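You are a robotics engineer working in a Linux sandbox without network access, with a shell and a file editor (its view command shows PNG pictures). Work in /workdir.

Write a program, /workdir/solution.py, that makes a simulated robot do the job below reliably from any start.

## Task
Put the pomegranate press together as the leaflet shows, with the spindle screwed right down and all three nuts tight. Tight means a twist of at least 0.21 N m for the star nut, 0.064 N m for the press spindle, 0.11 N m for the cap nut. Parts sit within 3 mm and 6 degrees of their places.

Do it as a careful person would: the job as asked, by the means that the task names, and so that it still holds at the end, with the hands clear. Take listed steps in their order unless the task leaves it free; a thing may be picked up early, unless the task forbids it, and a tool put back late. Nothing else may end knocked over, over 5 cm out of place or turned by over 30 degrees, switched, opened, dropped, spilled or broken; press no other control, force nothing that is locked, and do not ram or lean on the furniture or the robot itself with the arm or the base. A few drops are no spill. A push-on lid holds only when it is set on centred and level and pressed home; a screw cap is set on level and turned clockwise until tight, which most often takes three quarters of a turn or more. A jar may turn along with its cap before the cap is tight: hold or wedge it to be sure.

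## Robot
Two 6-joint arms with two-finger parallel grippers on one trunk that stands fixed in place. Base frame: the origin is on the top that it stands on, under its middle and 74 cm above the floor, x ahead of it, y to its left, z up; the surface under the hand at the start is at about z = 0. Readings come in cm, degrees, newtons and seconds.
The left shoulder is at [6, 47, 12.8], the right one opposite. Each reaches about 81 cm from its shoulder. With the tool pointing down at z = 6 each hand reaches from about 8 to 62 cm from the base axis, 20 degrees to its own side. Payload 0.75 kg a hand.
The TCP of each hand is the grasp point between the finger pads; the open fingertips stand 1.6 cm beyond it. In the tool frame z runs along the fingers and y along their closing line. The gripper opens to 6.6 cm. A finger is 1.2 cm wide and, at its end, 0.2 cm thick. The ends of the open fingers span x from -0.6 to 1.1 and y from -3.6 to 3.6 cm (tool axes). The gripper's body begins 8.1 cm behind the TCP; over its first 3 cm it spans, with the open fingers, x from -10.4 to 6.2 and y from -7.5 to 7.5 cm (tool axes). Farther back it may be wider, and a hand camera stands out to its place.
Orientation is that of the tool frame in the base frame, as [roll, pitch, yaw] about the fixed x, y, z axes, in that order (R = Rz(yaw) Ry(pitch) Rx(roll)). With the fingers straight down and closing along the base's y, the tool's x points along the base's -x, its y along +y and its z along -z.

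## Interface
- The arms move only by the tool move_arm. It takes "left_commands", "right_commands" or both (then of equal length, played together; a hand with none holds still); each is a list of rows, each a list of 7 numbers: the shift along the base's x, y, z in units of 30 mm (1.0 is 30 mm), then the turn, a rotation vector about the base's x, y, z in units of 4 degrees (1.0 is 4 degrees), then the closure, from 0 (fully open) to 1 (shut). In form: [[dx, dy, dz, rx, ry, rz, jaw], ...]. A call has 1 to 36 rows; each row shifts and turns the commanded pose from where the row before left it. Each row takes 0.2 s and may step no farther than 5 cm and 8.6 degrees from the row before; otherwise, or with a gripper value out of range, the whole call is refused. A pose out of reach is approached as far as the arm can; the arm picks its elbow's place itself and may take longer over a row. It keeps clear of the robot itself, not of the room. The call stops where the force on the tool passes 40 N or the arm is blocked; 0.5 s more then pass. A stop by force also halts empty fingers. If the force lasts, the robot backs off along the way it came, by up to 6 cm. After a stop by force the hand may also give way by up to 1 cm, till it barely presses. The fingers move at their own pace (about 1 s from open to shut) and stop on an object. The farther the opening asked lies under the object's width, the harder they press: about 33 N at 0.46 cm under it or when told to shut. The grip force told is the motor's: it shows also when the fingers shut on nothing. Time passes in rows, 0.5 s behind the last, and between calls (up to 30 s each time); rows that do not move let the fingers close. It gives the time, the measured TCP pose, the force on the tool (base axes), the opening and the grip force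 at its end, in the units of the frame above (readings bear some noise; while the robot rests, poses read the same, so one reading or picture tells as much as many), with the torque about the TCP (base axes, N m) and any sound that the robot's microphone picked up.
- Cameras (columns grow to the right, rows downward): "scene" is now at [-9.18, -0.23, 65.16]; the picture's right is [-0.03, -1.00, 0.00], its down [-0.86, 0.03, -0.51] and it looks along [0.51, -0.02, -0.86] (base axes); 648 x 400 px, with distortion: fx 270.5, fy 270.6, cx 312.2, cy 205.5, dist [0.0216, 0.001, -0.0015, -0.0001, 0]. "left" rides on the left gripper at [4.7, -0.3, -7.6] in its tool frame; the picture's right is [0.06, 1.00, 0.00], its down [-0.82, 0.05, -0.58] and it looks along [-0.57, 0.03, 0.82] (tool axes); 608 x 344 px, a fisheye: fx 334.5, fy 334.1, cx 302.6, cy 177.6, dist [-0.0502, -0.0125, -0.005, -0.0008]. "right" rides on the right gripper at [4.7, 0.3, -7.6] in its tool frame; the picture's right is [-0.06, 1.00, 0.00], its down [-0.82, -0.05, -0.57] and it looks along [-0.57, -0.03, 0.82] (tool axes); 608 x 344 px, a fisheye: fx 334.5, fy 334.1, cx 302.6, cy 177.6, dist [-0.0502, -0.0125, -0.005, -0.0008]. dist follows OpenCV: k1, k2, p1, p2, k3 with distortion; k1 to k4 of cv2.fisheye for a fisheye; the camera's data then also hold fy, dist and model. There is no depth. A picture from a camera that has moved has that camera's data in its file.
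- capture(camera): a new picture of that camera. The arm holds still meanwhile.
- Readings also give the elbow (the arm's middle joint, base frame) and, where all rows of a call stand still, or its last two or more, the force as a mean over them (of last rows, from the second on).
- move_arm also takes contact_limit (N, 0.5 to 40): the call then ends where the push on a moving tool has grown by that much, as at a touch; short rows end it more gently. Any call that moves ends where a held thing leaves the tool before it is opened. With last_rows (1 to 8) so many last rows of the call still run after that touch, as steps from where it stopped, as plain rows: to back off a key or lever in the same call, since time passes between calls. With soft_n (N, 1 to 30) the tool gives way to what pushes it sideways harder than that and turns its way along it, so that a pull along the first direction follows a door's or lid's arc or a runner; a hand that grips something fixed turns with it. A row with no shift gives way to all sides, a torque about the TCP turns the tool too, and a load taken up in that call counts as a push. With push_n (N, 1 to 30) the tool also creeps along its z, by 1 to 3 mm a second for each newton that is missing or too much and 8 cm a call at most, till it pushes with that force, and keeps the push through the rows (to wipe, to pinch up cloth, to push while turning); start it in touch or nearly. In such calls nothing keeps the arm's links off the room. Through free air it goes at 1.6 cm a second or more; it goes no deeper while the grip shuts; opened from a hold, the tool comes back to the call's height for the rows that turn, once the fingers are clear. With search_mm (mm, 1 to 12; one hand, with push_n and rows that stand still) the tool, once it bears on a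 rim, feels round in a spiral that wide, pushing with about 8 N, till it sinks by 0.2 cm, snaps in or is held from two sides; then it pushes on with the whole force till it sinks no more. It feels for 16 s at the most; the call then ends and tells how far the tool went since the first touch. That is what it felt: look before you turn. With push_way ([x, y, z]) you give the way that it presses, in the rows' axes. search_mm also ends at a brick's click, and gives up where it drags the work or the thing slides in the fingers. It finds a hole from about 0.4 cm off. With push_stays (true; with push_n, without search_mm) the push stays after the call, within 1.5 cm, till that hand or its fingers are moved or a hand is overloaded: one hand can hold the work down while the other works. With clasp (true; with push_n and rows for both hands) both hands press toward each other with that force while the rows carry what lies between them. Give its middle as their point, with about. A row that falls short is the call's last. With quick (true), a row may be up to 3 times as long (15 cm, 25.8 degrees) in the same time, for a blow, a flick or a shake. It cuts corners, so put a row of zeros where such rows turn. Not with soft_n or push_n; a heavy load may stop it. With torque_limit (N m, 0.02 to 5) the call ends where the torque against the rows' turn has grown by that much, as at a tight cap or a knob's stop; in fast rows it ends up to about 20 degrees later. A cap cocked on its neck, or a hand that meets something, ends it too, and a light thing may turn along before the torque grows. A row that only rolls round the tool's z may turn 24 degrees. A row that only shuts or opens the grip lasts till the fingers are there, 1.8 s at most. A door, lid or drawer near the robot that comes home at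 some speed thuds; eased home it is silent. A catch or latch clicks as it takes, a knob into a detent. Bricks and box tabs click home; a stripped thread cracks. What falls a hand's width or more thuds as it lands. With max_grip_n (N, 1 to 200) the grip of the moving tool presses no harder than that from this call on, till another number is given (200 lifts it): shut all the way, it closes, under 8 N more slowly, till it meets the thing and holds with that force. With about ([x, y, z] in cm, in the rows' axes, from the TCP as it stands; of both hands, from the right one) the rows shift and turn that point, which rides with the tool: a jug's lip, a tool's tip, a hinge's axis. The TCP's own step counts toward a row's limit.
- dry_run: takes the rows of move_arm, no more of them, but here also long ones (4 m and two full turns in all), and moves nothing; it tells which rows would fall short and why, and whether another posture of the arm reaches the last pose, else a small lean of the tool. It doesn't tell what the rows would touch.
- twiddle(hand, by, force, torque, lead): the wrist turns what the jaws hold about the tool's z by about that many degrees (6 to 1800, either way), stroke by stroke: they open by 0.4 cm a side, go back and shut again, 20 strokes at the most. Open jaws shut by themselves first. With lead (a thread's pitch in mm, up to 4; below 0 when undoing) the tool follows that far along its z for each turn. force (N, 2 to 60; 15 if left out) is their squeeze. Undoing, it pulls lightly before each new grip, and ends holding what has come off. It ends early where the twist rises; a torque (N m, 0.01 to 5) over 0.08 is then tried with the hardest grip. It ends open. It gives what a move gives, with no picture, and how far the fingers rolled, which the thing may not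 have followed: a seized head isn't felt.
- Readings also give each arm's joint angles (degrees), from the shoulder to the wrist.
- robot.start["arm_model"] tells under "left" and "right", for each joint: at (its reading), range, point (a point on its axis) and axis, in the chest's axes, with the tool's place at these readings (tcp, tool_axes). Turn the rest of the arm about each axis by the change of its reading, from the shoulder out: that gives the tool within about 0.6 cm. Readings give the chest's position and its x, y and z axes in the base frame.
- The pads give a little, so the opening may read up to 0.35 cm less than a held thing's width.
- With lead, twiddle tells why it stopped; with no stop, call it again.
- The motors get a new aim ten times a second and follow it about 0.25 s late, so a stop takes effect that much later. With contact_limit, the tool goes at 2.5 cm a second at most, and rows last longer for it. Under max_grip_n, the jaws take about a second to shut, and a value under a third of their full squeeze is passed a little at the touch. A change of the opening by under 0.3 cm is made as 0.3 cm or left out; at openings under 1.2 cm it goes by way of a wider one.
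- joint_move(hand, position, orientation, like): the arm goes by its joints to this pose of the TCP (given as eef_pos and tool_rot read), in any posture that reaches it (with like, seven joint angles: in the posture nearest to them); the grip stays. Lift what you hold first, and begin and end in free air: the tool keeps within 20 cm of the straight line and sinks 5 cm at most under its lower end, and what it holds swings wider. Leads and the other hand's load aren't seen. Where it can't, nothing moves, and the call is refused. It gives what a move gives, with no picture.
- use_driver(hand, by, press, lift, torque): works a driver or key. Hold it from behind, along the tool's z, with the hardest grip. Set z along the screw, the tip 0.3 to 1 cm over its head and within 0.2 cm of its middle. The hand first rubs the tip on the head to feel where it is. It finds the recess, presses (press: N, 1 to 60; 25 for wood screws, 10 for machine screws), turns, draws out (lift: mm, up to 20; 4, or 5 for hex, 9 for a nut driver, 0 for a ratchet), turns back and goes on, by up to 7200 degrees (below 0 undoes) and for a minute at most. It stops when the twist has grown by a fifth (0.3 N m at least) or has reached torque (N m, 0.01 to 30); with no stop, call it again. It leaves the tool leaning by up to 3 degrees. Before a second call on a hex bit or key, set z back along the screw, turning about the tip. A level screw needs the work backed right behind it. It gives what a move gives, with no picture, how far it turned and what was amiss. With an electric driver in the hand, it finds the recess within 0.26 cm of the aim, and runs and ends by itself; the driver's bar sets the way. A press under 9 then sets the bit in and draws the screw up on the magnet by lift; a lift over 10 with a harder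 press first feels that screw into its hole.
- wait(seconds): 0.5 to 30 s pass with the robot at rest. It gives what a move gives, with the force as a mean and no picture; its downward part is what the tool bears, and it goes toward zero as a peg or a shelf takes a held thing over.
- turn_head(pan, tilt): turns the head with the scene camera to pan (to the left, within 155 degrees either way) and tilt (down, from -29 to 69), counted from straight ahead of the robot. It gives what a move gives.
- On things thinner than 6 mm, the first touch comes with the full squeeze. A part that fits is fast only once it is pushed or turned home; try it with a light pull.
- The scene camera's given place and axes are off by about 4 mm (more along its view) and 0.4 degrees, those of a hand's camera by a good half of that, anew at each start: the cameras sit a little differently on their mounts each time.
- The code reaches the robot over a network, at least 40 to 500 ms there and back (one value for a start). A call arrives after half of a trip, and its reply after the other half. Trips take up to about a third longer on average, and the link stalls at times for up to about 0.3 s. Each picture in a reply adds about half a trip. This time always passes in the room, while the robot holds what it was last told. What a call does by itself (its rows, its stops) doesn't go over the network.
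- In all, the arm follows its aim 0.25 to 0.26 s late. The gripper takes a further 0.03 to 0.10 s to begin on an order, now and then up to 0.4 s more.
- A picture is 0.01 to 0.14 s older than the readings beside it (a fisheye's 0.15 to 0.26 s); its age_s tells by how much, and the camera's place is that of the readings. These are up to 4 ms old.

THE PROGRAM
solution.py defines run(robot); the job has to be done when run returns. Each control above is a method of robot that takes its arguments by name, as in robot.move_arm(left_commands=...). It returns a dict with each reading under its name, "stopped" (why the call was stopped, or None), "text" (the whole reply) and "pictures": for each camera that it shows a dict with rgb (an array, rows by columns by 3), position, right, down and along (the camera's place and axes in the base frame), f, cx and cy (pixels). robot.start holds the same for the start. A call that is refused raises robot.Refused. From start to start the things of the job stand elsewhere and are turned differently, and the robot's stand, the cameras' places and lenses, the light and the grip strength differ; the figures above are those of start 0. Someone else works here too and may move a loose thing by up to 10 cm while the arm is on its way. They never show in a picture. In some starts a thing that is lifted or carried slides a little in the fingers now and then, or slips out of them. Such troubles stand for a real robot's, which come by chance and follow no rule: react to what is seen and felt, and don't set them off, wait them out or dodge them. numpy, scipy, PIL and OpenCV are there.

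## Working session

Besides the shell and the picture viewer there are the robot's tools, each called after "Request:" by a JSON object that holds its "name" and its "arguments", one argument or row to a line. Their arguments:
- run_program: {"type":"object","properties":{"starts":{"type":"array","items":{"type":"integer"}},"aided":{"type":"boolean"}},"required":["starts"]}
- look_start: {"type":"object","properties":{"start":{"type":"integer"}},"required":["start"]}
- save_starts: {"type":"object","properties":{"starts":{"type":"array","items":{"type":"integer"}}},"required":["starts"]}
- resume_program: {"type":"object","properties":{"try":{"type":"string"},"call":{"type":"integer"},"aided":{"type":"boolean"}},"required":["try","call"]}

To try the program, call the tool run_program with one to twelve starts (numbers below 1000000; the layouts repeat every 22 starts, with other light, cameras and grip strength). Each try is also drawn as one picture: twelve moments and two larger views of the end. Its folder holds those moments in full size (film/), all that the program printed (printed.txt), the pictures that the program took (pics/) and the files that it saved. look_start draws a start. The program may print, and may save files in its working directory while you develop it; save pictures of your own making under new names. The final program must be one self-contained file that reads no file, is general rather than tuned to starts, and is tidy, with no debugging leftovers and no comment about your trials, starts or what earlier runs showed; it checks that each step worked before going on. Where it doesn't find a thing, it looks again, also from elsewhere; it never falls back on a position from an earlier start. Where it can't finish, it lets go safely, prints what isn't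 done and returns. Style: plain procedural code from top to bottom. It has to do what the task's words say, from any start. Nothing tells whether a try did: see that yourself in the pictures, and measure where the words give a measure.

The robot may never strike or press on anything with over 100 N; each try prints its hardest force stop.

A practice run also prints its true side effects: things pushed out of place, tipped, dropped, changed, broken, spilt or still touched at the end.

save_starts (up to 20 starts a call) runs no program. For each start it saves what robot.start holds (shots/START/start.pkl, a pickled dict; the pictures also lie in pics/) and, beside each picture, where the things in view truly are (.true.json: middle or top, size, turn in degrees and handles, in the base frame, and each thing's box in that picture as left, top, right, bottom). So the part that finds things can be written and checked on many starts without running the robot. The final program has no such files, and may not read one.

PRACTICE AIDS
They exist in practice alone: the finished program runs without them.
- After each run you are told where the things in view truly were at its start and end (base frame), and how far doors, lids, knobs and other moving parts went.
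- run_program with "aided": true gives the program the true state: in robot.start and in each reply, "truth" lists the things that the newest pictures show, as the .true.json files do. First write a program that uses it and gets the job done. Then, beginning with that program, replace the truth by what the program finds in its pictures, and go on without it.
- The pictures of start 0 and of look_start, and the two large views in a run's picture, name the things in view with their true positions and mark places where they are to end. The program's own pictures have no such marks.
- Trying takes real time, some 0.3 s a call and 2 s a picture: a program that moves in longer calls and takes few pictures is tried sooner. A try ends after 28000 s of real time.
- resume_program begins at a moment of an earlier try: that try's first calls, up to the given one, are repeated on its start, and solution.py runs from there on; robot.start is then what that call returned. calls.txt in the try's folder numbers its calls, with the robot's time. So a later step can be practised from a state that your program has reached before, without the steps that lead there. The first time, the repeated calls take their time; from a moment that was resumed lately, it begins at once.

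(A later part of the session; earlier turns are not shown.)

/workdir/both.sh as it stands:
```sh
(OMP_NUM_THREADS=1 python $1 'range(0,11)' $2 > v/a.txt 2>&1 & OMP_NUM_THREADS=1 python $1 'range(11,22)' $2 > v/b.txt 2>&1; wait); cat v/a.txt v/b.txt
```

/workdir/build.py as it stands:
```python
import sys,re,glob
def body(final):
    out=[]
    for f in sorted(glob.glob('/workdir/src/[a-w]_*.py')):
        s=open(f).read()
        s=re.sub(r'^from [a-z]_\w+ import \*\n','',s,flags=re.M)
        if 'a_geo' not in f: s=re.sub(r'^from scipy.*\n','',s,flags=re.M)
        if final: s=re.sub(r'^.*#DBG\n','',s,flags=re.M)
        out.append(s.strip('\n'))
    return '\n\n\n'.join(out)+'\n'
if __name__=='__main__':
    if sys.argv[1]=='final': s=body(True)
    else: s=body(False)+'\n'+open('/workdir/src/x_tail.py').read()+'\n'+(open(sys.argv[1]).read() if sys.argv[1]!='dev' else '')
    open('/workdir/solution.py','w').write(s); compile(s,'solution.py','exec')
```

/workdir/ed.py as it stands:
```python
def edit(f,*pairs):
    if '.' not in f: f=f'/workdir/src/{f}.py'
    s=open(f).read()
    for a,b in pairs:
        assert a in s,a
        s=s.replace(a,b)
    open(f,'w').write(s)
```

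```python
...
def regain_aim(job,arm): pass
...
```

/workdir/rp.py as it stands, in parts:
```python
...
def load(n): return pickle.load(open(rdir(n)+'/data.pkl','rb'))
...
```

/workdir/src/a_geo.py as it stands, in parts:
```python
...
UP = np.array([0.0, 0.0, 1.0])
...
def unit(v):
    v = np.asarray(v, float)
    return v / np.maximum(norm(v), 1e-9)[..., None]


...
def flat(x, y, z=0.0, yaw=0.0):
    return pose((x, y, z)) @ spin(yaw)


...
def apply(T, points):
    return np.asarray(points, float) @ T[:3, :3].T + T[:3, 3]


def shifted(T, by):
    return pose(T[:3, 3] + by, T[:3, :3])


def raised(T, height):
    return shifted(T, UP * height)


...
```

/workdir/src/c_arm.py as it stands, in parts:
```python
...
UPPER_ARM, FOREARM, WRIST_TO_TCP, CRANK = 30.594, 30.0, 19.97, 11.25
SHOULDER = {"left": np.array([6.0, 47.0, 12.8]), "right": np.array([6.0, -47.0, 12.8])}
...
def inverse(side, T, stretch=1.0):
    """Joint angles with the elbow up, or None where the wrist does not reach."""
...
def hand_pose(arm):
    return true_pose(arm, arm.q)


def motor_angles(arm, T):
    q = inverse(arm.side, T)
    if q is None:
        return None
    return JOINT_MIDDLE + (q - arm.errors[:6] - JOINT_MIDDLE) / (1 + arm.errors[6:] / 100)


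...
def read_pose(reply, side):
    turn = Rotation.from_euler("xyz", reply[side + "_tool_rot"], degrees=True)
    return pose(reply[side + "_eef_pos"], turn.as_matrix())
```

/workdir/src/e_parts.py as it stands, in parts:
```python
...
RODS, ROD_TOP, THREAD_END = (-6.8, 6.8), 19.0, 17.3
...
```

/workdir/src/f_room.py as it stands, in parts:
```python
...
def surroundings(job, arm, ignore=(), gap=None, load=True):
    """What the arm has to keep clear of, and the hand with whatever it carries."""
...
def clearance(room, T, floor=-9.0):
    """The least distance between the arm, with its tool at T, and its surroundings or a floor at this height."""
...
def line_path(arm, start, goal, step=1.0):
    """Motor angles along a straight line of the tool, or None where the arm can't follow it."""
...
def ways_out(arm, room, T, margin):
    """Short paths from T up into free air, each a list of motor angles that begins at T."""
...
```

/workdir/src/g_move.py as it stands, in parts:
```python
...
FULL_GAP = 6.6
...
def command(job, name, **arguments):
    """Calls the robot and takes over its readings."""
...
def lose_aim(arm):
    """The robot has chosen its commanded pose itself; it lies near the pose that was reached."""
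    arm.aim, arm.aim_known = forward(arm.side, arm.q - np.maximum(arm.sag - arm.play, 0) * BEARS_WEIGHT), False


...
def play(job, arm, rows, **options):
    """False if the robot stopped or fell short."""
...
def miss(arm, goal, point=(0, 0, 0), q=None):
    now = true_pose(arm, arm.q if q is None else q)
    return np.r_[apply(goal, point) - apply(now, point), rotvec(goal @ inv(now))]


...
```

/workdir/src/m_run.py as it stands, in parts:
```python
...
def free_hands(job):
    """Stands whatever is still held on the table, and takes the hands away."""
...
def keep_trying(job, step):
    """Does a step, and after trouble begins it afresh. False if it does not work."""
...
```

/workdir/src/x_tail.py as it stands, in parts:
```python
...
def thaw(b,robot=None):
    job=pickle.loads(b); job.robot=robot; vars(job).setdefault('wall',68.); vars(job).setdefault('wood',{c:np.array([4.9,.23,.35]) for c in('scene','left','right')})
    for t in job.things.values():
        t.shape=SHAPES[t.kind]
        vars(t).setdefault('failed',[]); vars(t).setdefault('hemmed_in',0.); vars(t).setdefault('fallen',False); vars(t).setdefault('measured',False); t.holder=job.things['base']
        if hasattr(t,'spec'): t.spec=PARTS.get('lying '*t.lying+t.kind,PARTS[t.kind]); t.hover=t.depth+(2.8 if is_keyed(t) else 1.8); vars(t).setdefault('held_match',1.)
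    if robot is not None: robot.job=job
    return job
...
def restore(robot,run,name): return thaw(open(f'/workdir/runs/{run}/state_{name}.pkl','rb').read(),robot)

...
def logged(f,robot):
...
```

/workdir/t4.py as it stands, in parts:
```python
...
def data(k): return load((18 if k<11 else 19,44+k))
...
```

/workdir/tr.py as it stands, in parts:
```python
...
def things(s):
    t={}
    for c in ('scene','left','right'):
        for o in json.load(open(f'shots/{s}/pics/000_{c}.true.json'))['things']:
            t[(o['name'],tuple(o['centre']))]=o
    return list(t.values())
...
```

```bash
cd /workdir && python - <<'E'
import pickle
L=pickle.load(open('runs/064_start1006/data.pkl','rb'))['log']
for i,(n,kw,r) in enumerate(L[:11],1):
    print(i,n,r['right_joint angles'],r['right_eef_pos'],kw.get('like'),kw.get('position'),[l for l in r['text'].split('\n') if 'short' in l][:1])
E
```

```text
1 wait [67.9, 71.0, 0.0, 1.2, -39.6, 126.9, 53.1] [34.71, -3.41, 10.76] None None []
2 joint_move [68.0, 70.9, 0.0, 2.0, -39.2, 126.5, 53.4] [34.61, -3.27, 10.41] [67.9, 59.67691652788608, 0.0, 21.67223921778717, -39.6, 118.60133083085032, 53.1] [34.73956393604705, -3.337172871580586, 11.777424752588834] []
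3 move_arm [67.9, 69.4, 0.0, 6.1, -38.5, 125.4, 54.3] [34.66, -3.38, 10.06] None None []
4 joint_move [67.9, 69.3, 0.0, 3.8, -39.2, 125.9, 52.4] [34.76, -3.28, 11.12] [67.9, 60.657327637602364, 0.0, 19.458189402710136, -38.5, 119.55962743614928, 54.3] [34.82568103215205, -3.2980782147379735, 11.956778830505916] []
5 move_arm [68.0, 67.2, 0.0, 8.2, -38.2, 124.7, 55.2] [34.65, -3.32, 11.14] None None []
6 joint_move [68.0, 67.5, 0.0, 4.5, -39.6, 126.1, 51.7] [34.77, -3.42, 12.64] [68.0, 58.784960949678045, 0.0, 20.362407405028982, -38.2, 119.5180994077979, 55.2] [34.84050671552703, -3.4638856641923947, 13.361048091774473] []
7 move_arm [67.8, 67.2, 0.0, 9.0, -38.0, 124.6, 55.3] [34.7, -3.43, 10.82] None None []
8 joint_move [67.9, 66.7, 0.0, 5.7, -40.1, 126.5, 50.7] [34.76, -3.74, 12.94] [67.8, 57.70876571795536, 0.0, 22.310000496917297, -38.0, 119.58871593098509, 55.3] [34.85863745643357, -3.9149159659207857, 13.620652861502382] []
9 move_arm [4.6, -17.1, 0.0, 102.1, -7.7, 102.0, 14.2] [30.45, -47.66, 26.18] None None []
10 move_arm [-19.1, -28.9, 0.0, 109.5, 0.2, 99.1, -6.3] [25.34, -53.61, 26.88] None None []
11 turn_head [-19.1, -28.9, 0.0, 109.6, 0.2, 99.1, -6.3] [25.33, -53.61, 26.87] None None []
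```

```bash
cd /workdir && for r in 061 062 063; do echo "--- $r"; cat runs/${r}_start1006/solution.py | tail -20; cat runs/${r}_start1006/printed.txt | cut -c1-400 | tail -30; tail -3 runs/${r}_start1006/calls.txt; done; python - <<'E'
import pickle
d=pickle.load(open('shots/0/start.pkl','rb'))
for j in d['arm_model']['right']['joints'] if isinstance(d['arm_model']['right'],dict) and 'joints' in d['arm_model']['right'] else [d['arm_model']['right']]: print(j)
E
```

```text
--- 061
def run(robot):
    print(robot.start["text"][:1500])
    print({k: v for k, v in robot.start.items() if k.startswith("right") or k == "stopped"})
time: 114.1
left_eef_pos: [26.84, 53.97, 27.19]
left_tool_rot: [179.8, 0.5, -161.9]
left_force: [0.7, 0.6, -0.8]
left_ft_torque: [-0.01, -0.01, 0.03]
left_finger_gap: 6.6
left_finger_force: 0.0
left_joint angles: [-18.3, -26.0, 0.0, 106.8, -0.2, 98.8, -0.3]
left_elbow: [-1.4, 44.49, 42.39]
right_eef_pos: [35.84, 0.73, 18.73]
right_tool_rot: [-172.5, 32.3, 169.3]
right_force: [1.9, 5.5, 4.1]
right_ft_torque: [-0.04, 0.02, 0.03]
right_finger_gap: 3.2
right_finger_force: 0.0
right_joint angles: [69.1, 61.5, 0.0, 1.7, -36.6, 114.3, 65.7]
right_elbow: [16.41, -19.71, 21.91]
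right joints allow a turn about the tool's z of: [80.0, -260.0]
chest position: [-0.0, -0.02, 12.8]
chest axes: [[1.0, 0.0, 0.0], [0.0, 1.0, 0.0], [0.0, 0.0, 1.0]]
head pan, tilt: [0.0, 56.1]
{'stopped': None, 'right_eef_pos': [35.84, 0.73, 18.73], 'right_tool_rot': [-172.5, 32.3, 169.3], 'right_force': [1.9, 5.5, 4.1], 'right_ft_torque': [-0.04, 0.02, 0.03], 'right_finger_gap': 3.2, 'right_finger_force': 0.0, 'right_joint angles': [69.1, 61.5, 0.0, 1.7, -36.6, 114.3, 65.7], 'right_elbow': [16.41, -19.71, 21.91], "right joints allow a turn about the tool's z of": [80.0, -260.0]}
41 108.5 s move_arm
42 108.6 s capture
43 114.1 s move_arm
--- 062
def run(robot):
    print(robot.start["text"][:1500])
    print({k: v for k, v in robot.start.items() if k.startswith("right") or k == "stopped"})
time: 116.2
left_eef_pos: [26.84, 53.97, 27.19]
left_tool_rot: [179.8, 0.5, -161.9]
left_force: [0.7, 0.6, -0.8]
left_ft_torque: [-0.01, -0.01, 0.03]
left_finger_gap: 6.6
left_finger_force: 0.0
left_joint angles: [-18.3, -26.0, 0.0, 106.8, -0.2, 98.8, -0.3]
left_elbow: [-1.4, 44.49, 42.39]
right_eef_pos: [34.89, -0.73, 14.15]
right_tool_rot: [-159.8, 29.6, 174.5]
right_force: [6.3, 16.9, 5.0]
right_ft_torque: [0.43, -0.1, 0.21]
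right_finger_gap: 3.43
right_finger_force: 6.3
right_joint angles: [69.4, 66.6, 0.0, 1.5, -38.3, 120.1, 62.8]
right_elbow: [16.51, -19.01, 19.21]
right joints allow a turn about the tool's z of: [80.0, -260.0]
chest position: [-0.0, -0.02, 12.8]
chest axes: [[1.0, 0.0, 0.0], [0.0, 1.0, 0.0], [0.0, 0.0, 1.0]]
head pan, tilt: [0.0, 56.1]
{'stopped': None, 'right_eef_pos': [34.89, -0.73, 14.15], 'right_tool_rot': [-159.8, 29.6, 174.5], 'right_force': [6.3, 16.9, 5.0], 'right_ft_torque': [0.43, -0.1, 0.21], 'right_finger_gap': 3.43, 'right_finger_force': 6.3, 'right_joint angles': [69.4, 66.6, 0.0, 1.5, -38.3, 120.1, 62.8], 'right_elbow': [16.51, -19.01, 19.21], "right joints allow a turn about the tool's z of": [80.0, -260.0]}
42 108.6 s capture
43 114.1 s move_arm
44 116.2 s move_arm
--- 063
def run(robot):
    print(robot.start["text"][:1500])
    print({k: v for k, v in robot.start.items() if k.startswith("right") or k == "stopped"})
time: 121.2
left_eef_pos: [26.84, 53.97, 27.19]
left_tool_rot: [179.8, 0.5, -161.9]
left_force: [0.7, 0.6, -0.8]
left_ft_torque: [-0.02, -0.01, 0.03]
left_finger_gap: 6.6
left_finger_force: 0.0
left_joint angles: [-18.3, -26.0, 0.0, 106.8, -0.2, 98.8, -0.3]
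left_elbow: [-1.4, 44.49, 42.39]
right_eef_pos: [34.72, -3.43, 10.79]
right_tool_rot: [-146.0, 21.7, -177.7]
right_force: [-1.8, -3.8, -1.3]
right_ft_torque: [-0.09, 0.11, -0.01]
right_finger_gap: 0.0
right_finger_force: 22.6
right_joint angles: [67.9, 71.0, 0.0, 1.1, -39.6, 127.0, 53.1]
right_elbow: [17.41, -18.91, 16.91]
right hand out of reach, approached as far as the arm can: row 1 (row 1: joint 2, 3, 5 at its end (1 is at the shoulder); short by 3.9 cm and 8.0 degrees)
right joints allow a turn about the tool's z of: [0.0, 0.0]
chest position: [-0.0, -0.02, 12.8]
chest axes: [[1.0, 0.0, 0.0], [0.0, 1.0, 0.0], [0.0, 0.0, 1.0]]
head pan, tilt: [0.0, 56.1]
stops so far: 1
{'stopped': None, 'right_eef_pos': [34.72, -3.43, 10.79], 'right_tool_rot': [-146.0, 21.7, -177.7], 'right_force': [-1.8, -3.8, -1.3], 'right_ft_torque': [-0.09, 0.11, -0.01], 'right_finger_gap': 0.0, 'right_finger_force': 22.6, 'right_joint angles': [67.9, 71.0, 0.0, 1.1, -39.6, 127.0, 53.1], 'right_elbow': [17.41, -18.91, 16.91], 'right hand out of reach, approached as far as the arm can': 'row 
45 118.9 s move_arm
46 120.5 s move_arm
47 121.2 s move_arm
{'at': [23.08, -12.1, 0.0, 88.99, 0.03, 103.7, 22.92], 'range': [[-175.0, 175.0], [-104.0, 70.0], [0.0, 0.0], [2.0, 178.0], [-175.0, 175.0], [-105.0, 126.0], [-175.0, 175.0]], 'point': [[6.0, -47.0, -4.8], [6.0, -47.0, 0.0], [6.0, -47.0, 0.0], [5.57, -47.18, 30.59], [23.49, -39.54, 35.12], [32.45, -35.73, 37.39], [32.35, -35.76, 26.92]], 'axis': [[0.0, 0.0, 1.0], [-0.3921, 0.9199, 0.0], [0.0, 0.0, 0.0], [-0.3921, 0.9199, 0.0], [0.896, 0.3819, 0.2268], [-0.3922, 0.9199, 0.0006], [-0.0097, -0.0035, -0.9999]], 'slides': [False, False, False, False, False, False, False], 'tcp': [32.27, -35.8, 17.42], 'tool_axes': [[-1.0, -0.0022, 0.0089], [-0.0023, 1.0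, -0.0035], [-0.0089, -0.0035, -1.0]]}
```

```bash
cd /workdir && PYTHONPATH=/workdir python - <<'E'
from ed import edit
edit('c_arm',("JOINT_LOW = np.array([-165.0, -98, 17, -120, 6, -170])","JOINT_LOW = np.array([-165.0, -98, 21, -120, 6, -170])"))
edit('g_move',("bend = max(20 - arm.q[2], 0)","bend = max(32 - arm.q[2], 0)"))
E
cat > e19.py <<'E'
def exp(robot):
    job=restore(robot,'060_start1006','ready'); job.reply=robot.start
    command(job,'wait',seconds=0.5)
    print(job.reply['right_joint angles'], job.arms['right'].q)
    r=job.arms['right']; lose_aim(r); r.jaw=1-r.gap/FULL_GAP
    free_hands(job)
    print(job.reply['right_joint angles'], job.arms['right'].q)
def run(robot): logged(exp,robot)
E
python build.py e19.py; (sh both.sh ghost.py > v/ghost21.txt 2>&1 &)
```

```text
(no output)
```

Request:
{"name": "resume_program", "arguments": {
  "try": "059_start1006",
  "call": 52,
  "aided": true
}}

```text
start 1006: the program ran to its end; ended at 127 s after 1 calls; force stops 0; side effects: press base is still touched; picture: runs/065_start1006/film.png
truly, at the start (base frame, cm): press base middle [32.0, -6.1, 9.5], turned -93.0 degrees; juice cup middle [17.9, -15.3, 2.0], turned 14.0 degrees; seed catcher middle [51.1, -45.8, 1.0], turned -8.0 degrees; juice pan middle [34.2, 13.1, 0.8], turned -179.0 degrees; drain disc middle [10.2, 25.2, 0.6], turned -34.0 degrees; press basket middle [17.4, 14.0, 2.8], turned 107.0 degrees; press plunger middle [34.5, 26.9, 2.9], turned 16.0 degrees; spacer tube middle [48.7, -17.5, 5.3], turned -89.0 degrees; spacer tube middle [48.8, -22.5, 5.3], turned -89.0 degrees; crossbar middle [22.7, -31.4, 0.9], turned 58.0 degrees; washer middle [49.0, -33.3, 1.7], turned -89.0 degrees; washer middle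 [49.0, -37.9, 1.7], turned -89.0 degrees; hand grip middle [23.5, -44.5, 0.6], turned 177.0 degrees; star nut middle [37.2, -33.6, 0.9], turned -5.0 degrees; star nut middle [36.6, -39.2, 0.9], turned -27.0 degrees; press spindle middle [53.0, -29.8, 1.3], turned -44.0 degrees
truly, at the end (base frame, cm): press base middle [32.0, -8.2, 9.5], turned -97.0 degrees; juice cup middle [17.9, -15.3, 2.0], turned 14.0 degrees; seed catcher middle [51.1, -45.8, 1.0], turned -8.0 degrees; juice pan middle [34.2, 13.1, 0.8], turned -179.0 degrees; drain disc middle [10.2, 25.2, 0.6], turned -34.0 degrees; press basket middle [17.4, 14.0, 2.8], turned 107.0 degrees; press plunger middle [34.5, 26.9, 2.9], turned 16.0 degrees; spacer tube middle [48.7, -17.5, 5.3], turned -89.0 degrees; spacer tube middle [48.8, -22.5, 5.3], turned -89.0 degrees; crossbar middle [22.7, -31.4, 0.9], turned 58.0 degrees; hand grip middle [23.5, -44.5, 0.6], turned 177.0 degrees; star nut middle [37.2, -33.6, 0.9], turned -5.0 degrees; star nut middle [36.6, -39.2, 0.9], turned -27.0 degrees; press spindle middle [53.0, -29.8, 1.3], turned -44.0 degrees; cap nut middle [36.7, -46.5, 0.9], turned 102.0 degrees; tasting pick middle [40.3, 53.4, 4.3], turned -90.0 degrees
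[] ['CRASH Traceback (most recent call last):']
```

```bash
cd /workdir && cat > q69.py <<'E'
import pickle,sys
L=pickle.load(open(f'runs/{sys.argv[1]}/data.pkl','rb'))['log']
for i,(n,kw,r) in enumerate(L[:int(sys.argv[2])],1):
    print(i,n,r['right_joint angles'],r['right_eef_pos'],r['right_force'],kw.get('like'),[l for l in r['text'].split('\n') if 'short' in l][:1])
E
python q69.py 065_start1006 12; cat runs/065_start1006/log.txt
```

```text
1 wait [67.9, 71.0, 0.0, 1.2, -39.6, 126.9, 53.1] [34.71, -3.41, 10.76] [-0.5, -2.0, -1.3] None []
[67.9, 71.0, 0.0, 1.2, -39.6, 126.9, 53.1] [ 67.91  60.7   21.93 -35.6  118.6   60.72]
CRASH Traceback (most recent call last):
  File "solution.py", line 2927, in logged
    try: f(robot)
         ~^^^^^^^
  File "solution.py", line 2938, in exp
    free_hands(job)
    ~~~~~~~~~~^^^^^
  File "solution.py", line 2804, in free_hands
    rise(job, arm, 3.5)
    ~~~~^^^^^^^^^^^^^^^
  File "solution.py", line 1050, in rise
    slide(job, arm, goal, 0.6)
    ~~~~~^^^^^^^^^^^^^^^^^^^^^
  File "solution.py", line 1015, in slide
    raise Trouble("a straight move is out of reach")
<run_path>.Trouble: a straight move is out of reach
```

```bash
cd /workdir && pkill -f ghost.py; PYTHONPATH=/workdir python - <<'E'
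from ed import edit
edit('c_arm',("JOINT_LOW = np.array([-165.0, -98, 21, -120, 6, -170])","JOINT_LOW = np.array([-165.0, -98, 17, -120, 6, -170])"))
edit('g_move',('''    if job.reply[arm.side + "_joint angles"][3] < CRANK + 1.5:
        regain_aim(job, arm)
    ways =''','''    ways ='''),
('''    """False if the robot stopped or fell short."""''','''    """False if the robot stopped or fell short. An elbow that has swung through straight is bent back."""'''),
('''            lose_aim(arm)
            return False
''','''            lose_aim(arm)
            if reply[arm.side + "_joint angles"][3] < CRANK:
                regain_aim(job, arm)
            return False
'''),
('''    while line_path(arm, hand_pose(arm), goal) is None and miss(arm, goal)[2] > 0.5:
        goal = raised(goal, -0.3)
''','''    while line_path(arm, hand_pose(arm), goal) is None:
        goal = raised(goal, -0.3)
        if miss(arm, goal)[2] < 0.2:
            return
'''))
E
cat > e19.py <<'E'
def exp(robot):
    job=restore(robot,'060_start1006','ready'); job.reply=robot.start
    command(job,'wait',seconds=0.5)
    print(job.reply['right_joint angles'], job.arms['right'].q)
    r=job.arms['right']; lose_aim(r); r.jaw=1-r.gap/FULL_GAP
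    print(play(job,r,[[0,0,0,0,0,0,r.jaw]]))
    print(job.reply['right_joint angles'], job.arms['right'].q)
    keep_trying(job,free_hands)
    print(job.reply['right_joint angles'], job.arms['right'].q)
def run(robot): logged(exp,robot)
E
python build.py e19.py
```

```text
(no output)
```

Request:
{"name": "resume_program", "arguments": {
  "try": "059_start1006",
  "call": 52,
  "aided": true
}}

```text
start 1006: the program ran to its end; ended at 142 s after 6 calls; force stops 0; side effects: none; picture: runs/066_start1006/film.png
truly, at the start (base frame, cm): press base middle [32.0, -6.1, 9.5], turned -93.0 degrees; juice cup middle [17.9, -15.3, 2.0], turned 14.0 degrees; seed catcher middle [51.1, -45.8, 1.0], turned -8.0 degrees; juice pan middle [34.2, 13.1, 0.8], turned -179.0 degrees; drain disc middle [10.2, 25.2, 0.6], turned -34.0 degrees; press basket middle [17.4, 14.0, 2.8], turned 107.0 degrees; press plunger middle [34.5, 26.9, 2.9], turned 16.0 degrees; spacer tube middle [48.7, -17.5, 5.3], turned -89.0 degrees; spacer tube middle [48.8, -22.5, 5.3], turned -89.0 degrees; crossbar middle [22.7, -31.4, 0.9], turned 58.0 degrees; washer middle [49.0, -33.3, 1.7], turned -89.0 degrees; washer middle [49.0, -37.9, 1.7], turned -89.0 degrees; hand grip middle [23.5, -44.5, 0.6], turned 177.0 degrees; star nut middle [37.2, -33.6, 0.9], turned -5.0 degrees; star nut middle [36.6, -39.2, 0.9], turned -27.0 degrees; press spindle middle [53.0, -29.8, 1.3], turned -44.0 degrees
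truly, at the end (base frame, cm): press base middle [32.0, -8.2, 9.5], turned -97.0 degrees; juice cup middle [17.9, -15.3, 2.0], turned 14.0 degrees; seed catcher middle [51.1, -45.8, 1.0], turned -8.0 degrees; juice pan middle [34.2, 13.1, 0.8], turned -179.0 degrees; drain disc middle [10.2, 25.2, 0.6], turned -34.0 degrees; press basket middle [17.4, 14.0, 2.8], turned 107.0 degrees; press plunger middle [34.5, 26.9, 2.9], turned 16.0 degrees; spacer tube middle [48.7, -17.5, 5.3], turned -89.0 degrees; spacer tube middle [48.8, -22.5, 5.3], turned -89.0 degrees; crossbar middle [22.7, -31.4, 0.9], turned 58.0 degrees; washer middle [49.0, -33.3, 1.7], turned -89.0 degrees; hand grip middle [23.5, -44.5, 0.6], turned 177.0 degrees; star nut middle [37.2, -33.6, 0.9], turned -5.0 degrees; star nut middle [36.6, -39.2, 0.9], turned -27.0 degrees; press spindle middle [53.0, -29.8, 1.3], turned -44.0 degrees; cap nut middle [36.7, -46.5, 0.9], turned 102.0 degrees
[] []
```

```bash
cd /workdir && python q69.py 066_start1006 12; cat runs/066_start1006/log.txt
```

```text
1 wait [67.9, 71.0, 0.0, 1.2, -39.6, 126.9, 53.1] [34.71, -3.41, 10.76] [-0.5, -2.0, -1.3] None []
2 move_arm [67.9, 71.0, 0.0, 1.3, -39.6, 126.9, 53.1] [34.71, -3.41, 10.76] [-1.3, -2.1, -1.1] None []
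3 move_arm [67.9, 67.5, 0.0, 8.2, -38.1, 124.7, 55.5] [34.7, -3.37, 10.9] [-1.2, -2.8, -3.0] None []
4 move_arm [67.9, 66.3, 0.0, 9.3, -37.8, 124.3, 55.1] [34.73, -3.32, 11.46] [-0.8, 1.6, -1.2] None []
5 move_arm [4.1, -16.3, 0.0, 100.6, -6.8, 102.5, 15.3] [30.88, -47.53, 26.54] [7.1, 1.6, 3.8] None []
6 move_arm [-19.7, -27.5, 0.0, 107.8, 1.6, 100.1, -5.0] [25.83, -53.53, 27.22] [0.1, 1.0, -1.6] None []
[67.9, 71.0, 0.0, 1.2, -39.6, 126.9, 53.1] [ 67.91  60.7   21.93 -35.6  118.6   60.72]
True
[67.9, 71.0, 0.0, 1.3, -39.6, 126.9, 53.1] [ 67.91  60.7   21.93 -35.6  118.6   60.72]
[-19.7, -27.5, 0.0, 107.8, 1.6, 100.1, -5.0] [-19.72 -27.49 107.88   1.59 100.05  -4.95]
```

```bash
cd /workdir && cat > e19.py <<'E'
def exp(robot):
    job=restore(robot,'060_start1006','ready'); job.reply=robot.start
    command(job,'wait',seconds=0.5)
    r=job.arms['right']; lose_aim(r); r.jaw=1-r.gap/FULL_GAP
    regain_aim(job,r)
    print(job.reply['right_joint angles'], job.arms['right'].q)
    keep_trying(job,free_hands)
    print(job.reply['right_joint angles'], job.arms['right'].q)
def run(robot): logged(exp,robot)
E
python build.py e19.py
```

```text
(no output)
```

Request:
{"name": "resume_program", "arguments": {
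  "try": "059_start1006",
  "call": 52,
  "aided": true
}}

```text
start 1006: the program ran to its end; ended at 142 s after 6 calls; force stops 0; side effects: none; picture: runs/067_start1006/film.png
truly, at the start (base frame, cm): press base middle [32.0, -6.1, 9.5], turned -93.0 degrees; juice cup middle [17.9, -15.3, 2.0], turned 14.0 degrees; seed catcher middle [51.1, -45.8, 1.0], turned -8.0 degrees; juice pan middle [34.2, 13.1, 0.8], turned -179.0 degrees; drain disc middle [10.2, 25.2, 0.6], turned -34.0 degrees; press basket middle [17.4, 14.0, 2.8], turned 107.0 degrees; press plunger middle [34.5, 26.9, 2.9], turned 16.0 degrees; spacer tube middle [48.7, -17.5, 5.3], turned -89.0 degrees; spacer tube middle [48.8, -22.5, 5.3], turned -89.0 degrees; crossbar middle [22.7, -31.4, 0.9], turned 58.0 degrees; washer middle [49.0, -33.3, 1.7], turned -89.0 degrees; washer middle [49.0, -37.9, 1.7], turned -89.0 degrees; hand grip middle [23.5, -44.5, 0.6], turned 177.0 degrees; star nut middle [37.2, -33.6, 0.9], turned -5.0 degrees; star nut middle [36.6, -39.2, 0.9], turned -27.0 degrees; press spindle middle [53.0, -29.8, 1.3], turned -44.0 degrees
truly, at the end (base frame, cm): press base middle [32.0, -8.2, 9.5], turned -97.0 degrees; juice cup middle [17.9, -15.3, 2.0], turned 14.0 degrees; seed catcher middle [51.1, -45.8, 1.0], turned -8.0 degrees; juice pan middle [34.2, 13.1, 0.8], turned -179.0 degrees; drain disc middle [10.2, 25.2, 0.6], turned -34.0 degrees; press basket middle [17.4, 14.0, 2.8], turned 107.0 degrees; press plunger middle [34.5, 26.9, 2.9], turned 16.0 degrees; spacer tube middle [48.7, -17.5, 5.3], turned -89.0 degrees; spacer tube middle [48.8, -22.5, 5.3], turned -89.0 degrees; crossbar middle [22.7, -31.4, 0.9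], turned 58.0 degrees; washer middle [49.0, -33.3, 1.7], turned -89.0 degrees; hand grip middle [23.5, -44.5, 0.6], turned 177.0 degrees; star nut middle [37.2, -33.6, 0.9], turned -5.0 degrees; star nut middle [36.6, -39.2, 0.9], turned -27.0 degrees; press spindle middle [53.0, -29.8, 1.3], turned -44.0 degrees; cap nut middle [36.7, -46.5, 0.9], turned 102.0 degrees
[] []
```

```bash
cd /workdir && python q69.py 067_start1006 12; cat runs/067_start1006/log.txt
```

```text
1 wait [67.9, 71.0, 0.0, 1.2, -39.6, 126.9, 53.1] [34.71, -3.41, 10.76] [-0.5, -2.0, -1.3] None []
2 joint_move [68.1, 70.3, 0.0, 1.9, -40.5, 126.4, 49.9] [34.79, -3.33, 11.25] [2.5, 9.6, 4.6] [67.9, 54.643192814880535, 0.0, 31.739686643798255, -39.6, 113.56760711784477, 53.1] []
3 move_arm [68.1, 70.2, 0.0, 5.4, -39.8, 125.4, 50.8] [34.75, -3.38, 9.81] [-3.8, -6.3, -4.9] None []
4 move_arm [68.1, 65.9, 0.0, 8.5, -39.0, 124.3, 52.2] [34.75, -3.24, 12.34] [0.1, 2.1, 1.2] None []
5 move_arm [-7.1, -17.9, 0.0, 97.2, -5.1, 103.3, 1.8] [30.61, -51.82, 28.87] [6.4, -0.9, 4.7] None []
6 move_arm [-19.2, -27.1, 0.0, 107.6, 0.3, 99.3, -6.2] [26.17, -53.91, 27.22] [3.4, -1.5, 3.7] None []
[68.1, 70.3, 0.0, 1.9, -40.5, 126.4, 49.9] [ 68.14  60.78  21.07 -36.73 118.84  57.12]
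[-19.2, -27.1, 0.0, 107.6, 0.3, 99.3, -6.2] [-19.22 -27.11 107.59   0.34  99.25  -6.17]
```

```bash
cd /workdir && cat rp.py; cat > q70.py <<'E'
exec(open('rp.py').read())
job=thaw(open('runs/060_start1006/state_ready.pkl','rb').read())
L=pickle.load(open('runs/067_start1006/data.pkl','rb'))['log']
job.reply=L[0][2]
for side,arm in job.arms.items():
    arm.q=inverse(side,read_pose(job.reply,side),np.inf); arm.gap=job.reply[side+'_finger_gap']; arm.hand.T=hand_pose(arm)
arm=job.arms['right']
base=job.things['base']
for B in (base.T, flat(35.33,-8.43,0,-96.78)):
    base.T=B
    room=surroundings(job,arm); T=hand_pose(arm)
    print(arm.q, T[:3,3], 'clear',clearance(room,T), apply(B,[(r,0,0) for r in RODS]))
    for m in (1.8,.9): print([len(w) for w in ways_out(arm,room,T,m)])
    for name,d in (('up',UP),('back',-T[:3,2])):
        print(name,[(round(clearance(room,shifted(T,d*s)),2), None if motor_angles(arm,shifted(T,d*s)) is None else motor_angles(arm,shifted(T,d*s))[[1,2,4]].round(0).tolist()) for s in (1.5,3,4.5,6,9,12)])
E
python q70.py; cat runs/059_start1006/calls.txt | sed -n 52,200p | tr '\n' ';' | cut -c1-1500
```

```text
import sys,pickle,glob
exec(open('/workdir/build.py').read().split("if __name__")[0])
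exec(body(False)); exec(open('/workdir/src/x_tail.py').read())
def rdir(n): return glob.glob(f'/workdir/runs/{n:03d}_*' if isinstance(n,int) else f'/workdir/runs/{n[0]:03d}_start{n[1]}')[0]
def load(n): return pickle.load(open(rdir(n)+'/data.pkl','rb'))
def state(n,name): return thaw(open(rdir(n)+f'/state_{name}.pkl','rb').read())
def shot(n,i):
    "job (as it was when the picture was taken), view and record of a recorded picture"
    s=pickle.load(open(rdir(n)+f'/shots/{i:03d}.pkl','rb')); p=s['pic']; p['rgb']=cv2.imdecode(p['rgb'],1); job=thaw(s['job'])
    job.robot=Record(capture=lambda camera:{'pictures':{camera:p}},truth=s['truth'],known=truth_things(s['truth']))
    v=make_view(p,frame(shifted(camera_pose(p),job.head_shift)),job.wood["scene"]) if s['cam']=='scene' else hand_view(job,job.arms[s['cam']])
    return job,v,s
from mt import mont
def over(view,bodies,solids=(),sc=1.5,crop=False,tag=''):
    im=cv2.resize((255*(view.rgb[:,:,::-1]/255.)**.75).astype(np.uint8),None,fx=sc,fy=sc,interpolation=cv2.INTER_CUBIC); P=[]
    for b in bodies:
        e=visible_edges(view,b,list(bodies)+list(solids))
        if not len(e.index): continue
        find_edges(e,2); w=edge_errors(e,1.0)[2]; P.append((e.pixels+.5)*sc-.5)
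        for p,ww in zip(P[-1],w): cv2.circle(im,tuple(np.round(p*16).astype(int)),16,(0,255,0) if ww>.15 else (255,0,255),-1,cv2.LINE_AA,4)
    if crop and P:
        P=np.vstack(P); a=np.maximum(P.min(0)-25,0).astype(int); b=(P.max(0)+25).astype(int); im=im[a[1]:b[1],a[0]:b[0]]
    im=im[::-1,::-1].copy() if view.lens.fisheye else im
    cv2.putText(im,str(tag),(4,16),0,.6,(0,255,255),1); return im
def dimfit(sights,P,Sg,reaches=(4,3,2,2,1.5)):
    "bodies with .make(P) are rebuilt; frames with sigma are free"
    keys=list(Sg); P0=dict(P); free=[]
    for view,bodies,_ in sights:
        for f in chain(view.camera)+[g for b in bodies for g in chain(b)]:
            if f.sigma.any() and not any(f is g for g in free): free.append(f)
    allb={id(b):b for _,bs,os_ in sights for b in bs+os_ if hasattr(b,'make')}
    sigma=np.r_[np.maximum(np.concatenate([f.sigma for f in free]),1e-5),[Sg[k] for k in keys]]
    for reach in reaches:
      for tol in reach*np.array([.6,.4]):
        made={}
        for b in allb.values():
            if b.make not in made: made[b.make]=[b.make(P)]+[b.make({**P,k:P[k]+.01}) for k in keys]
            b.shape=made[b.make][0]
        H=np.diag(sigma**-2.); pull=H@np.r_[np.concatenate([as_six(inv(f.prior)@f.T) for f in free]),[P[k]-P0[k] for k in keys]]
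        for view,bodies,others in sights:
            for b in bodies:
                e=visible_edges(view,b,bodies+others)
                if not len(e.index): continue
                find_edges(e,reach); placed,err,w,g=edge_errors(e,tol); J=edge_jacobian(e,placed,g,free); K=np.zeros((len(err),len(keys)))
                if hasattr(b,'make'):
                    T=world(b); eye=apply(inv(T),world(view.camera)[:3,3])
                    for j,sh in enumerate(made[b.make][1:]): K[:,j]=(((edges_seen_from(sh,eye)[0][e.index]-e.points)@T[:3,:3].T)*g).sum(1)/.01
                J=np.c_[J,K]; W=J.T*w/tol**2; H+=W@J; pull+=W@err
        st=np.linalg.solve(H,-pull)
        for i,f in enumerate(free): f.T=f.T@from_six(st[6*i:6*i+6])
        for j,k in enumerate(keys): P[k]+=st[6*len(free)+j]
    sd=np.sqrt(np.diag(np.linalg.inv(H)))[6*len(free):]
    print({k:f'{P[k]:.3f}~{s:.3f}' for k,s in zip(keys,sd)})
search=_search
def truly(*a): return ""
[ 67.91  60.7   21.93 -35.6  118.6   60.72] [34.46 -3.03 10.92] clear -0.19324274367413444 [[ 35.63   0.91  -0.01]
 [ 35.03 -12.68  -0.11]]
[5, 7, 9, 11, 13, 17]
[4, 6, 8, 10, 12, 16]
up [(-9.0, None), (-9.0, None), (-9.0, None), (-9.0, None), (-9.0, None), (-9.0, None)]
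back [(-9.0, None), (-9.0, None), (-9.0, None), (-9.0, None), (-9.0, None), (-9.0, None)]
[ 67.91  60.7   21.93 -35.6  118.6   60.72] [34.46 -3.03 10.92] clear 0.13190137151272033 [[ 36.13  -1.68   0.  ]
 [ 34.53 -15.18   0.  ]]
[4, 7, 8, 11, 12, 16]
[3, 4, 7, 8, 11, 15]
up [(-9.0, None), (-9.0, None), (-9.0, None), (-9.0, None), (-9.0, None), (-9.0, None)]
back [(-9.0, None), (-9.0, None), (-9.0, None), (-9.0, None), (-9.0, None), (-9.0, None)]
52 125.7 s move_arm;53 125.8 s capture;54 128.3 s move_arm;55 129.1 s move_arm;56 129.9 s move_arm;57 130.8 s move_arm;58 131.5 s move_arm;59 132.3 s move_arm;60 133.1 s move_arm;61 133.9 s move_arm;62 134.7 s move_arm;63 135.6 s move_arm;64 136.3 s move_arm;65 137.1 s move_arm;66 137.8 s move_arm;67 138.7 s move_arm;68 139.5 s move_arm;69 140.3 s move_arm;70 141.1 s move_arm;71 141.9 s move_arm;72 142.6 s move_arm;73 143.4 s move_arm;74 144.3 s move_arm;75 145.1 s move_arm;76 145.9 s move_arm;77 146.6 s move_arm;78 147.4 s move_arm;79 148.2 s move_arm;80 149.1 s move_arm;81 149.9 s move_arm;82 150.7 s move_arm;83 151.4 s move_arm;84 152.2 s move_arm;85 153.0 s move_arm;86 153.8 s move_arm;87 154.6 s move_arm;88 155.4 s move_arm;89 156.2 s move_arm;90 157.0 s move_arm;91 157.7 s move_arm;92 158.5 s move_arm;93 159.3 s move_arm;94 160.1 s move_arm;95 160.9 s move_arm;96 161.7 s move_arm;97 162.4 s move_arm;98 163.3 s move_arm;99 164.0 s move_arm;100 164.8 s move_arm;101 165.6 s move_arm;102 166.4 s move_arm;103 167.2 s move_arm;104 168.0 s move_arm;105 168.8 s move_arm;106 169.5 s move_arm;107 170.4 s move_arm;108 171.1 s move_arm;109 171.9 s move_arm;110 172.7 s move_arm;111 173.5 s move_arm;112 174.2 s move_arm;113 175.1 s move_arm;114 175.8 s move_arm;115 176.6 s move_arm;116 177.4 s move_arm;117 178.2 s move_arm;118 179.0 s move_arm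;119 179.8 s move_arm;120 180.6 s move_arm;121 181.3 s move_arm;122 182.2 s move_arm;123 182.9 s move_arm;124 183.7 s move_arm;125 184.5 s move
```

```bash
cd /workdir && cat > e19.py <<'E'
def exp(robot):
    job=restore(robot,'060_start1006','ready'); job.reply=robot.start
    command(job,'wait',seconds=0.5)
    r=job.arms['right']; lose_aim(r); r.jaw=1-r.gap/FULL_GAP
    for k in range(3):
        T=read_pose(job.reply,'right'); out=unit(T[:3,3]-T[:3,2]*WRIST_TO_TCP-SHOULDER['right'])
        for d in (0.3,0.3,-0.5,-1.0):
            command(job,'move_arm',right_commands=[[*map(float,out*d/3),0,0,0,r.jaw]]+[[0,0,0,0,0,0,r.jaw]]*2)
        if job.reply['right_joint angles'][3]>13: break
def run(robot): logged(exp,robot)
E
python build.py e19.py
```

```text
(no output)
```

Request:
{"name": "resume_program", "arguments": {
  "try": "059_start1006",
  "call": 60
}}

```text
start 1006: the program ran to its end; ended at 148 s after 13 calls; force stops 0; side effects: none; picture: runs/068_start1006/film.png
truly, at the start (base frame, cm): press base middle [32.0, -6.1, 9.5], turned -93.0 degrees; juice cup middle [17.9, -15.3, 2.0], turned 14.0 degrees; seed catcher middle [51.1, -45.8, 1.0], turned -8.0 degrees; juice pan middle [34.2, 13.1, 0.8], turned -179.0 degrees; drain disc middle [10.2, 25.2, 0.6], turned -34.0 degrees; press basket middle [17.4, 14.0, 2.8], turned 107.0 degrees; press plunger middle [34.5, 26.9, 2.9], turned 16.0 degrees; spacer tube middle [48.7, -17.5, 5.3], turned -89.0 degrees; spacer tube middle [48.8, -22.5, 5.3], turned -89.0 degrees; crossbar middle [22.7, -31.4, 0.9], turned 58.0 degrees; washer middle [49.0, -33.3, 1.7], turned -89.0 degrees; washer middle [49.0, -37.9, 1.7], turned -89.0 degrees; hand grip middle [23.5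, -44.5, 0.6], turned 177.0 degrees; star nut middle [37.2, -33.6, 0.9], turned -5.0 degrees; star nut middle [36.6, -39.2, 0.9], turned -27.0 degrees; press spindle middle [53.0, -29.8, 1.3], turned -44.0 degrees
truly, at the end (base frame, cm): press base middle [32.0, -8.2, 9.5], turned -97.0 degrees; juice cup middle [17.9, -15.3, 2.0], turned 14.0 degrees; seed catcher middle [51.1, -45.8, 1.0], turned -8.0 degrees; juice pan middle [34.2, 13.1, 0.8], turned -179.0 degrees; drain disc middle [10.2, 25.2, 0.6], turned -34.0 degrees; press basket middle [17.4, 14.0, 2.8], turned 107.0 degrees; press plunger middle [34.5, 26.9, 2.9], turned 16.0 degrees; spacer tube middle [48.7, -17.5, 5.3], turned -89.0 degrees; spacer tube middle [48.8, -22.5, 5.3], turned -89.0 degrees; crossbar middle [22.7, -31.4, 0.9], turned 58.0 degrees; washer middle [49.0, -33.3, 1.7], turned -89.0 degrees; hand grip middle [23.5, -44.5, 0.6], turned 177.0 degrees; star nut middle [37.2, -33.6, 0.9], turned -5.0 degrees; star nut middle [36.6, -39.2, 0.9], turned -27.0 degrees; press spindle middle [53.0, -29.8, 1.3], turned -44.0 degrees; cap nut middle [36.7, -46.5, 0.9], turned 102.0 degrees
[] []
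```

```bash
cd /workdir && python q69.py 068_start1006 16; cat runs/068_start1006/log.txt
```

```text
1 wait [67.9, 70.9, 0.0, 1.3, -39.7, 126.9, 53.1] [34.71, -3.41, 10.76] [0.0, -0.8, -1.0] None []
2 move_arm [68.0, 69.6, 0.0, 6.7, -38.5, 124.7, 55.3] [34.69, -3.2, 9.61] [0.3, 1.0, -1.9] None []
3 move_arm [68.0, 69.5, 0.0, 6.7, -38.5, 124.7, 55.2] [34.69, -3.2, 9.65] [-0.6, 1.9, -2.4] None ['right hand out of reach, approached as far as the arm can: row 1 (row 1: joint 5 at its end (1 is at the shoulder); short by 0.4 cm and 0.0 degrees)']
4 move_arm [68.0, 69.9, 0.0, 1.9, -39.5, 126.7, 53.5] [34.63, -3.28, 11.44] [3.5, 9.6, 4.3] None []
5 move_arm [68.0, 69.9, 0.0, 1.9, -39.5, 126.7, 53.5] [34.64, -3.28, 11.44] [3.2, 7.7, 2.4] None []
6 move_arm [68.0, 70.0, 0.0, 1.8, -39.5, 126.7, 53.4] [34.64, -3.28, 11.43] [3.4, 7.1, 4.2] None []
7 move_arm [68.0, 70.0, 0.0, 1.8, -39.5, 126.7, 53.4] [34.65, -3.28, 11.43] [1.9, 6.5, 2.2] None []
8 move_arm [68.0, 70.0, 0.0, 1.7, -39.5, 126.7, 53.4] [34.65, -3.28, 11.42] [2.7, 5.2, 3.2] None []
9 move_arm [68.0, 70.0, 0.0, 1.7, -39.5, 126.7, 53.4] [34.65, -3.29, 11.42] [2.3, 6.1, 3.3] None []
10 move_arm [68.0, 70.1, 0.0, 1.6, -39.5, 126.7, 53.4] [34.66, -3.29, 11.41] [1.9, 5.3, 2.3] None []
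11 move_arm [68.0, 70.1, 0.0, 1.6, -39.5, 126.7, 53.4] [34.66, -3.29, 11.4] [1.9, 4.9, 3.8] None []
12 move_arm [68.0, 70.1, 0.0, 1.6, -39.5, 126.7, 53.4] [34.66, -3.29, 11.39] [1.4, 4.6, 3.2] None []
13 move_arm [68.0, 70.1, 0.0, 1.6, -39.6, 126.7, 53.4] [34.69, -3.29, 11.37] [1.5, 3.8, 2.8] None []
```

```bash
cd /workdir && python - <<'E'
import pickle,numpy as np
np.set_printoptions(precision=2,suppress=True,linewidth=200)
for run,i in (('064',8),('066',4),('067',4)):
    L=pickle.load(open(f'runs/{run}_start1006/data.pkl','rb'))['log']
    print(run,L[i-1][2]['time'],L[i][2]['time'],len(L[i][1]['right_commands']));print(np.array(L[i][1]['right_commands'])[:6,:6]*[3,3,3,4,4,4])
E
cat > e19.py <<'E'
def exp(robot):
    job=restore(robot,'060_start1006','ready'); job.reply=robot.start
    command(job,'wait',seconds=0.5)
    r=job.arms['right']; lose_aim(r); r.jaw=1-r.gap/FULL_GAP
    for k in range(3):
        T=read_pose(job.reply,'right'); out=unit(T[:3,3]-T[:3,2]*WRIST_TO_TCP-SHOULDER['right'])
        for d in (1.5,-2.5):
            command(job,'move_arm',right_commands=[[*map(float,out*d/3),0,0,0,r.jaw]]+[[0,0,0,0,0,0,r.jaw]]*2)
        if job.reply['right_joint angles'][3]>13: break
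def run(robot): logged(exp,robot)
E
python build.py e19.py
```

```text
064 136.6 144.3 36
[[-0.4  -0.18  2.22  1.13  0.08  0.12]
 [-0.78 -0.83 -1.35  0.   -0.05 -1.96]
 [-0.74 -1.17  0.74 -0.01 -0.   -0.02]
 [-0.73 -1.15  0.75 -0.   -0.   -0.01]
 [-0.72 -1.14  0.75 -0.    0.   -0.01]
 [-0.71 -1.13  0.75 -0.    0.   -0.01]]
066 131.1 138.9 36
[[-0.14  0.03  0.27  0.08  0.29  0.33]
 [-0.84 -1.34  0.71  0.04  0.06 -0.12]
 [-0.76 -1.2   0.75  0.01  0.02 -0.05]
 [-0.74 -1.16  0.75  0.01  0.01 -0.03]
 [-0.73 -1.15  0.76  0.    0.01 -0.02]
 [-0.72 -1.13  0.76  0.    0.01 -0.02]]
067 131.8 139.7 36
[[-0.2   0.04  0.52  0.44  0.16  0.23]
 [-0.4  -0.63  1.32 -0.   -0.   -0.01]
 [-0.39 -0.62  1.32  0.    0.   -0.  ]
 [-0.46 -0.7   1.34 -0.22  0.13 -0.18]
 [-0.32 -0.66  1.38 -0.25 -0.11  0.24]
 [-0.39 -0.61  1.32  0.01  0.01  0.  ]]
```

Request:
{"name": "resume_program", "arguments": {
  "try": "059_start1006",
  "call": 60
}}

```text
start 1006: the program ran to its end; ended at 141 s after 7 calls; force stops 0; side effects: press base is still touched; picture: runs/069_start1006/film.png
truly, at the start (base frame, cm): press base middle [32.0, -6.1, 9.5], turned -93.0 degrees; juice cup middle [17.9, -15.3, 2.0], turned 14.0 degrees; seed catcher middle [51.1, -45.8, 1.0], turned -8.0 degrees; juice pan middle [34.2, 13.1, 0.8], turned -179.0 degrees; drain disc middle [10.2, 25.2, 0.6], turned -34.0 degrees; press basket middle [17.4, 14.0, 2.8], turned 107.0 degrees; press plunger middle [34.5, 26.9, 2.9], turned 16.0 degrees; spacer tube middle [48.7, -17.5, 5.3], turned -89.0 degrees; spacer tube middle [48.8, -22.5, 5.3], turned -89.0 degrees; crossbar middle [22.7, -31.4, 0.9], turned 58.0 degrees; washer middle [49.0, -33.3, 1.7], turned -89.0 degrees; washer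 middle [49.0, -37.9, 1.7], turned -89.0 degrees; hand grip middle [23.5, -44.5, 0.6], turned 177.0 degrees; star nut middle [37.2, -33.6, 0.9], turned -5.0 degrees; star nut middle [36.6, -39.2, 0.9], turned -27.0 degrees; press spindle middle [53.0, -29.8, 1.3], turned -44.0 degrees
truly, at the end (base frame, cm): press base middle [32.0, -8.2, 9.5], turned -97.0 degrees; juice cup middle [17.9, -15.3, 2.0], turned 14.0 degrees; seed catcher middle [51.1, -45.8, 1.0], turned -8.0 degrees; juice pan middle [34.2, 13.1, 0.8], turned -179.0 degrees; drain disc middle [10.2, 25.2, 0.6], turned -34.0 degrees; press basket middle [17.4, 14.0, 2.8], turned 107.0 degrees; press plunger middle [34.5, 26.9, 2.9], turned 16.0 degrees; spacer tube middle [48.7, -17.5, 5.3], turned -89.0 degrees; spacer tube middle [48.8, -22.5, 5.3], turned -89.0 degrees; crossbar middle [22.7, -31.4, 0.9], turned 58.0 degrees; hand grip middle [23.5, -44.5, 0.6], turned 177.0 degrees; star nut middle [37.2, -33.6, 0.9], turned -5.0 degrees; star nut middle [36.6, -39.2, 0.9], turned -27.0 degrees; press spindle middle [53.0, -29.8, 1.3], turned -44.0 degrees; cap nut middle [36.7, -46.5, 0.9], turned 102.0 degrees; tasting pick middle [40.3, 53.4, 4.3], turned -90.0 degrees
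[] []
```

```bash
cd /workdir && python q69.py 069_start1006 16; cat runs/069_start1006/log.txt
```

```text
1 wait [67.9, 70.9, 0.0, 1.3, -39.7, 126.9, 53.1] [34.71, -3.41, 10.76] [0.0, -0.8, -1.0] None []
2 move_arm [68.0, 69.5, 0.0, 7.1, -38.4, 124.5, 55.5] [34.68, -3.19, 9.53] [-2.8, -4.1, -3.7] None ['right hand out of reach, approached as far as the arm can: row 1 (row 1: the arm is stretched; short by 1.3 cm and 0.0 degrees)']
3 move_arm [68.0, 69.9, 0.0, 1.9, -39.6, 126.7, 53.3] [34.69, -3.3, 11.49] [2.8, 9.0, 4.0] None []
4 move_arm [68.0, 69.9, 0.0, 1.8, -39.6, 126.7, 53.3] [34.7, -3.3, 11.49] [3.0, 8.7, 4.0] None []
5 move_arm [68.0, 69.9, 0.0, 1.8, -39.6, 126.7, 53.3] [34.7, -3.31, 11.48] [3.8, 6.5, 4.5] None []
6 move_arm [68.0, 70.0, 0.0, 1.7, -39.6, 126.7, 53.3] [34.71, -3.31, 11.48] [2.9, 6.9, 3.5] None []
7 move_arm [68.0, 70.0, 0.0, 1.7, -39.6, 126.7, 53.3] [34.71, -3.31, 11.47] [2.6, 6.7, 2.9] None []
```

```bash
cd /workdir && cat > solution.py <<'E'
def run(robot):
    print(robot.start["text"][:1800])
    print(robot.start["stopped"])
E
```

```text
(no output)
```

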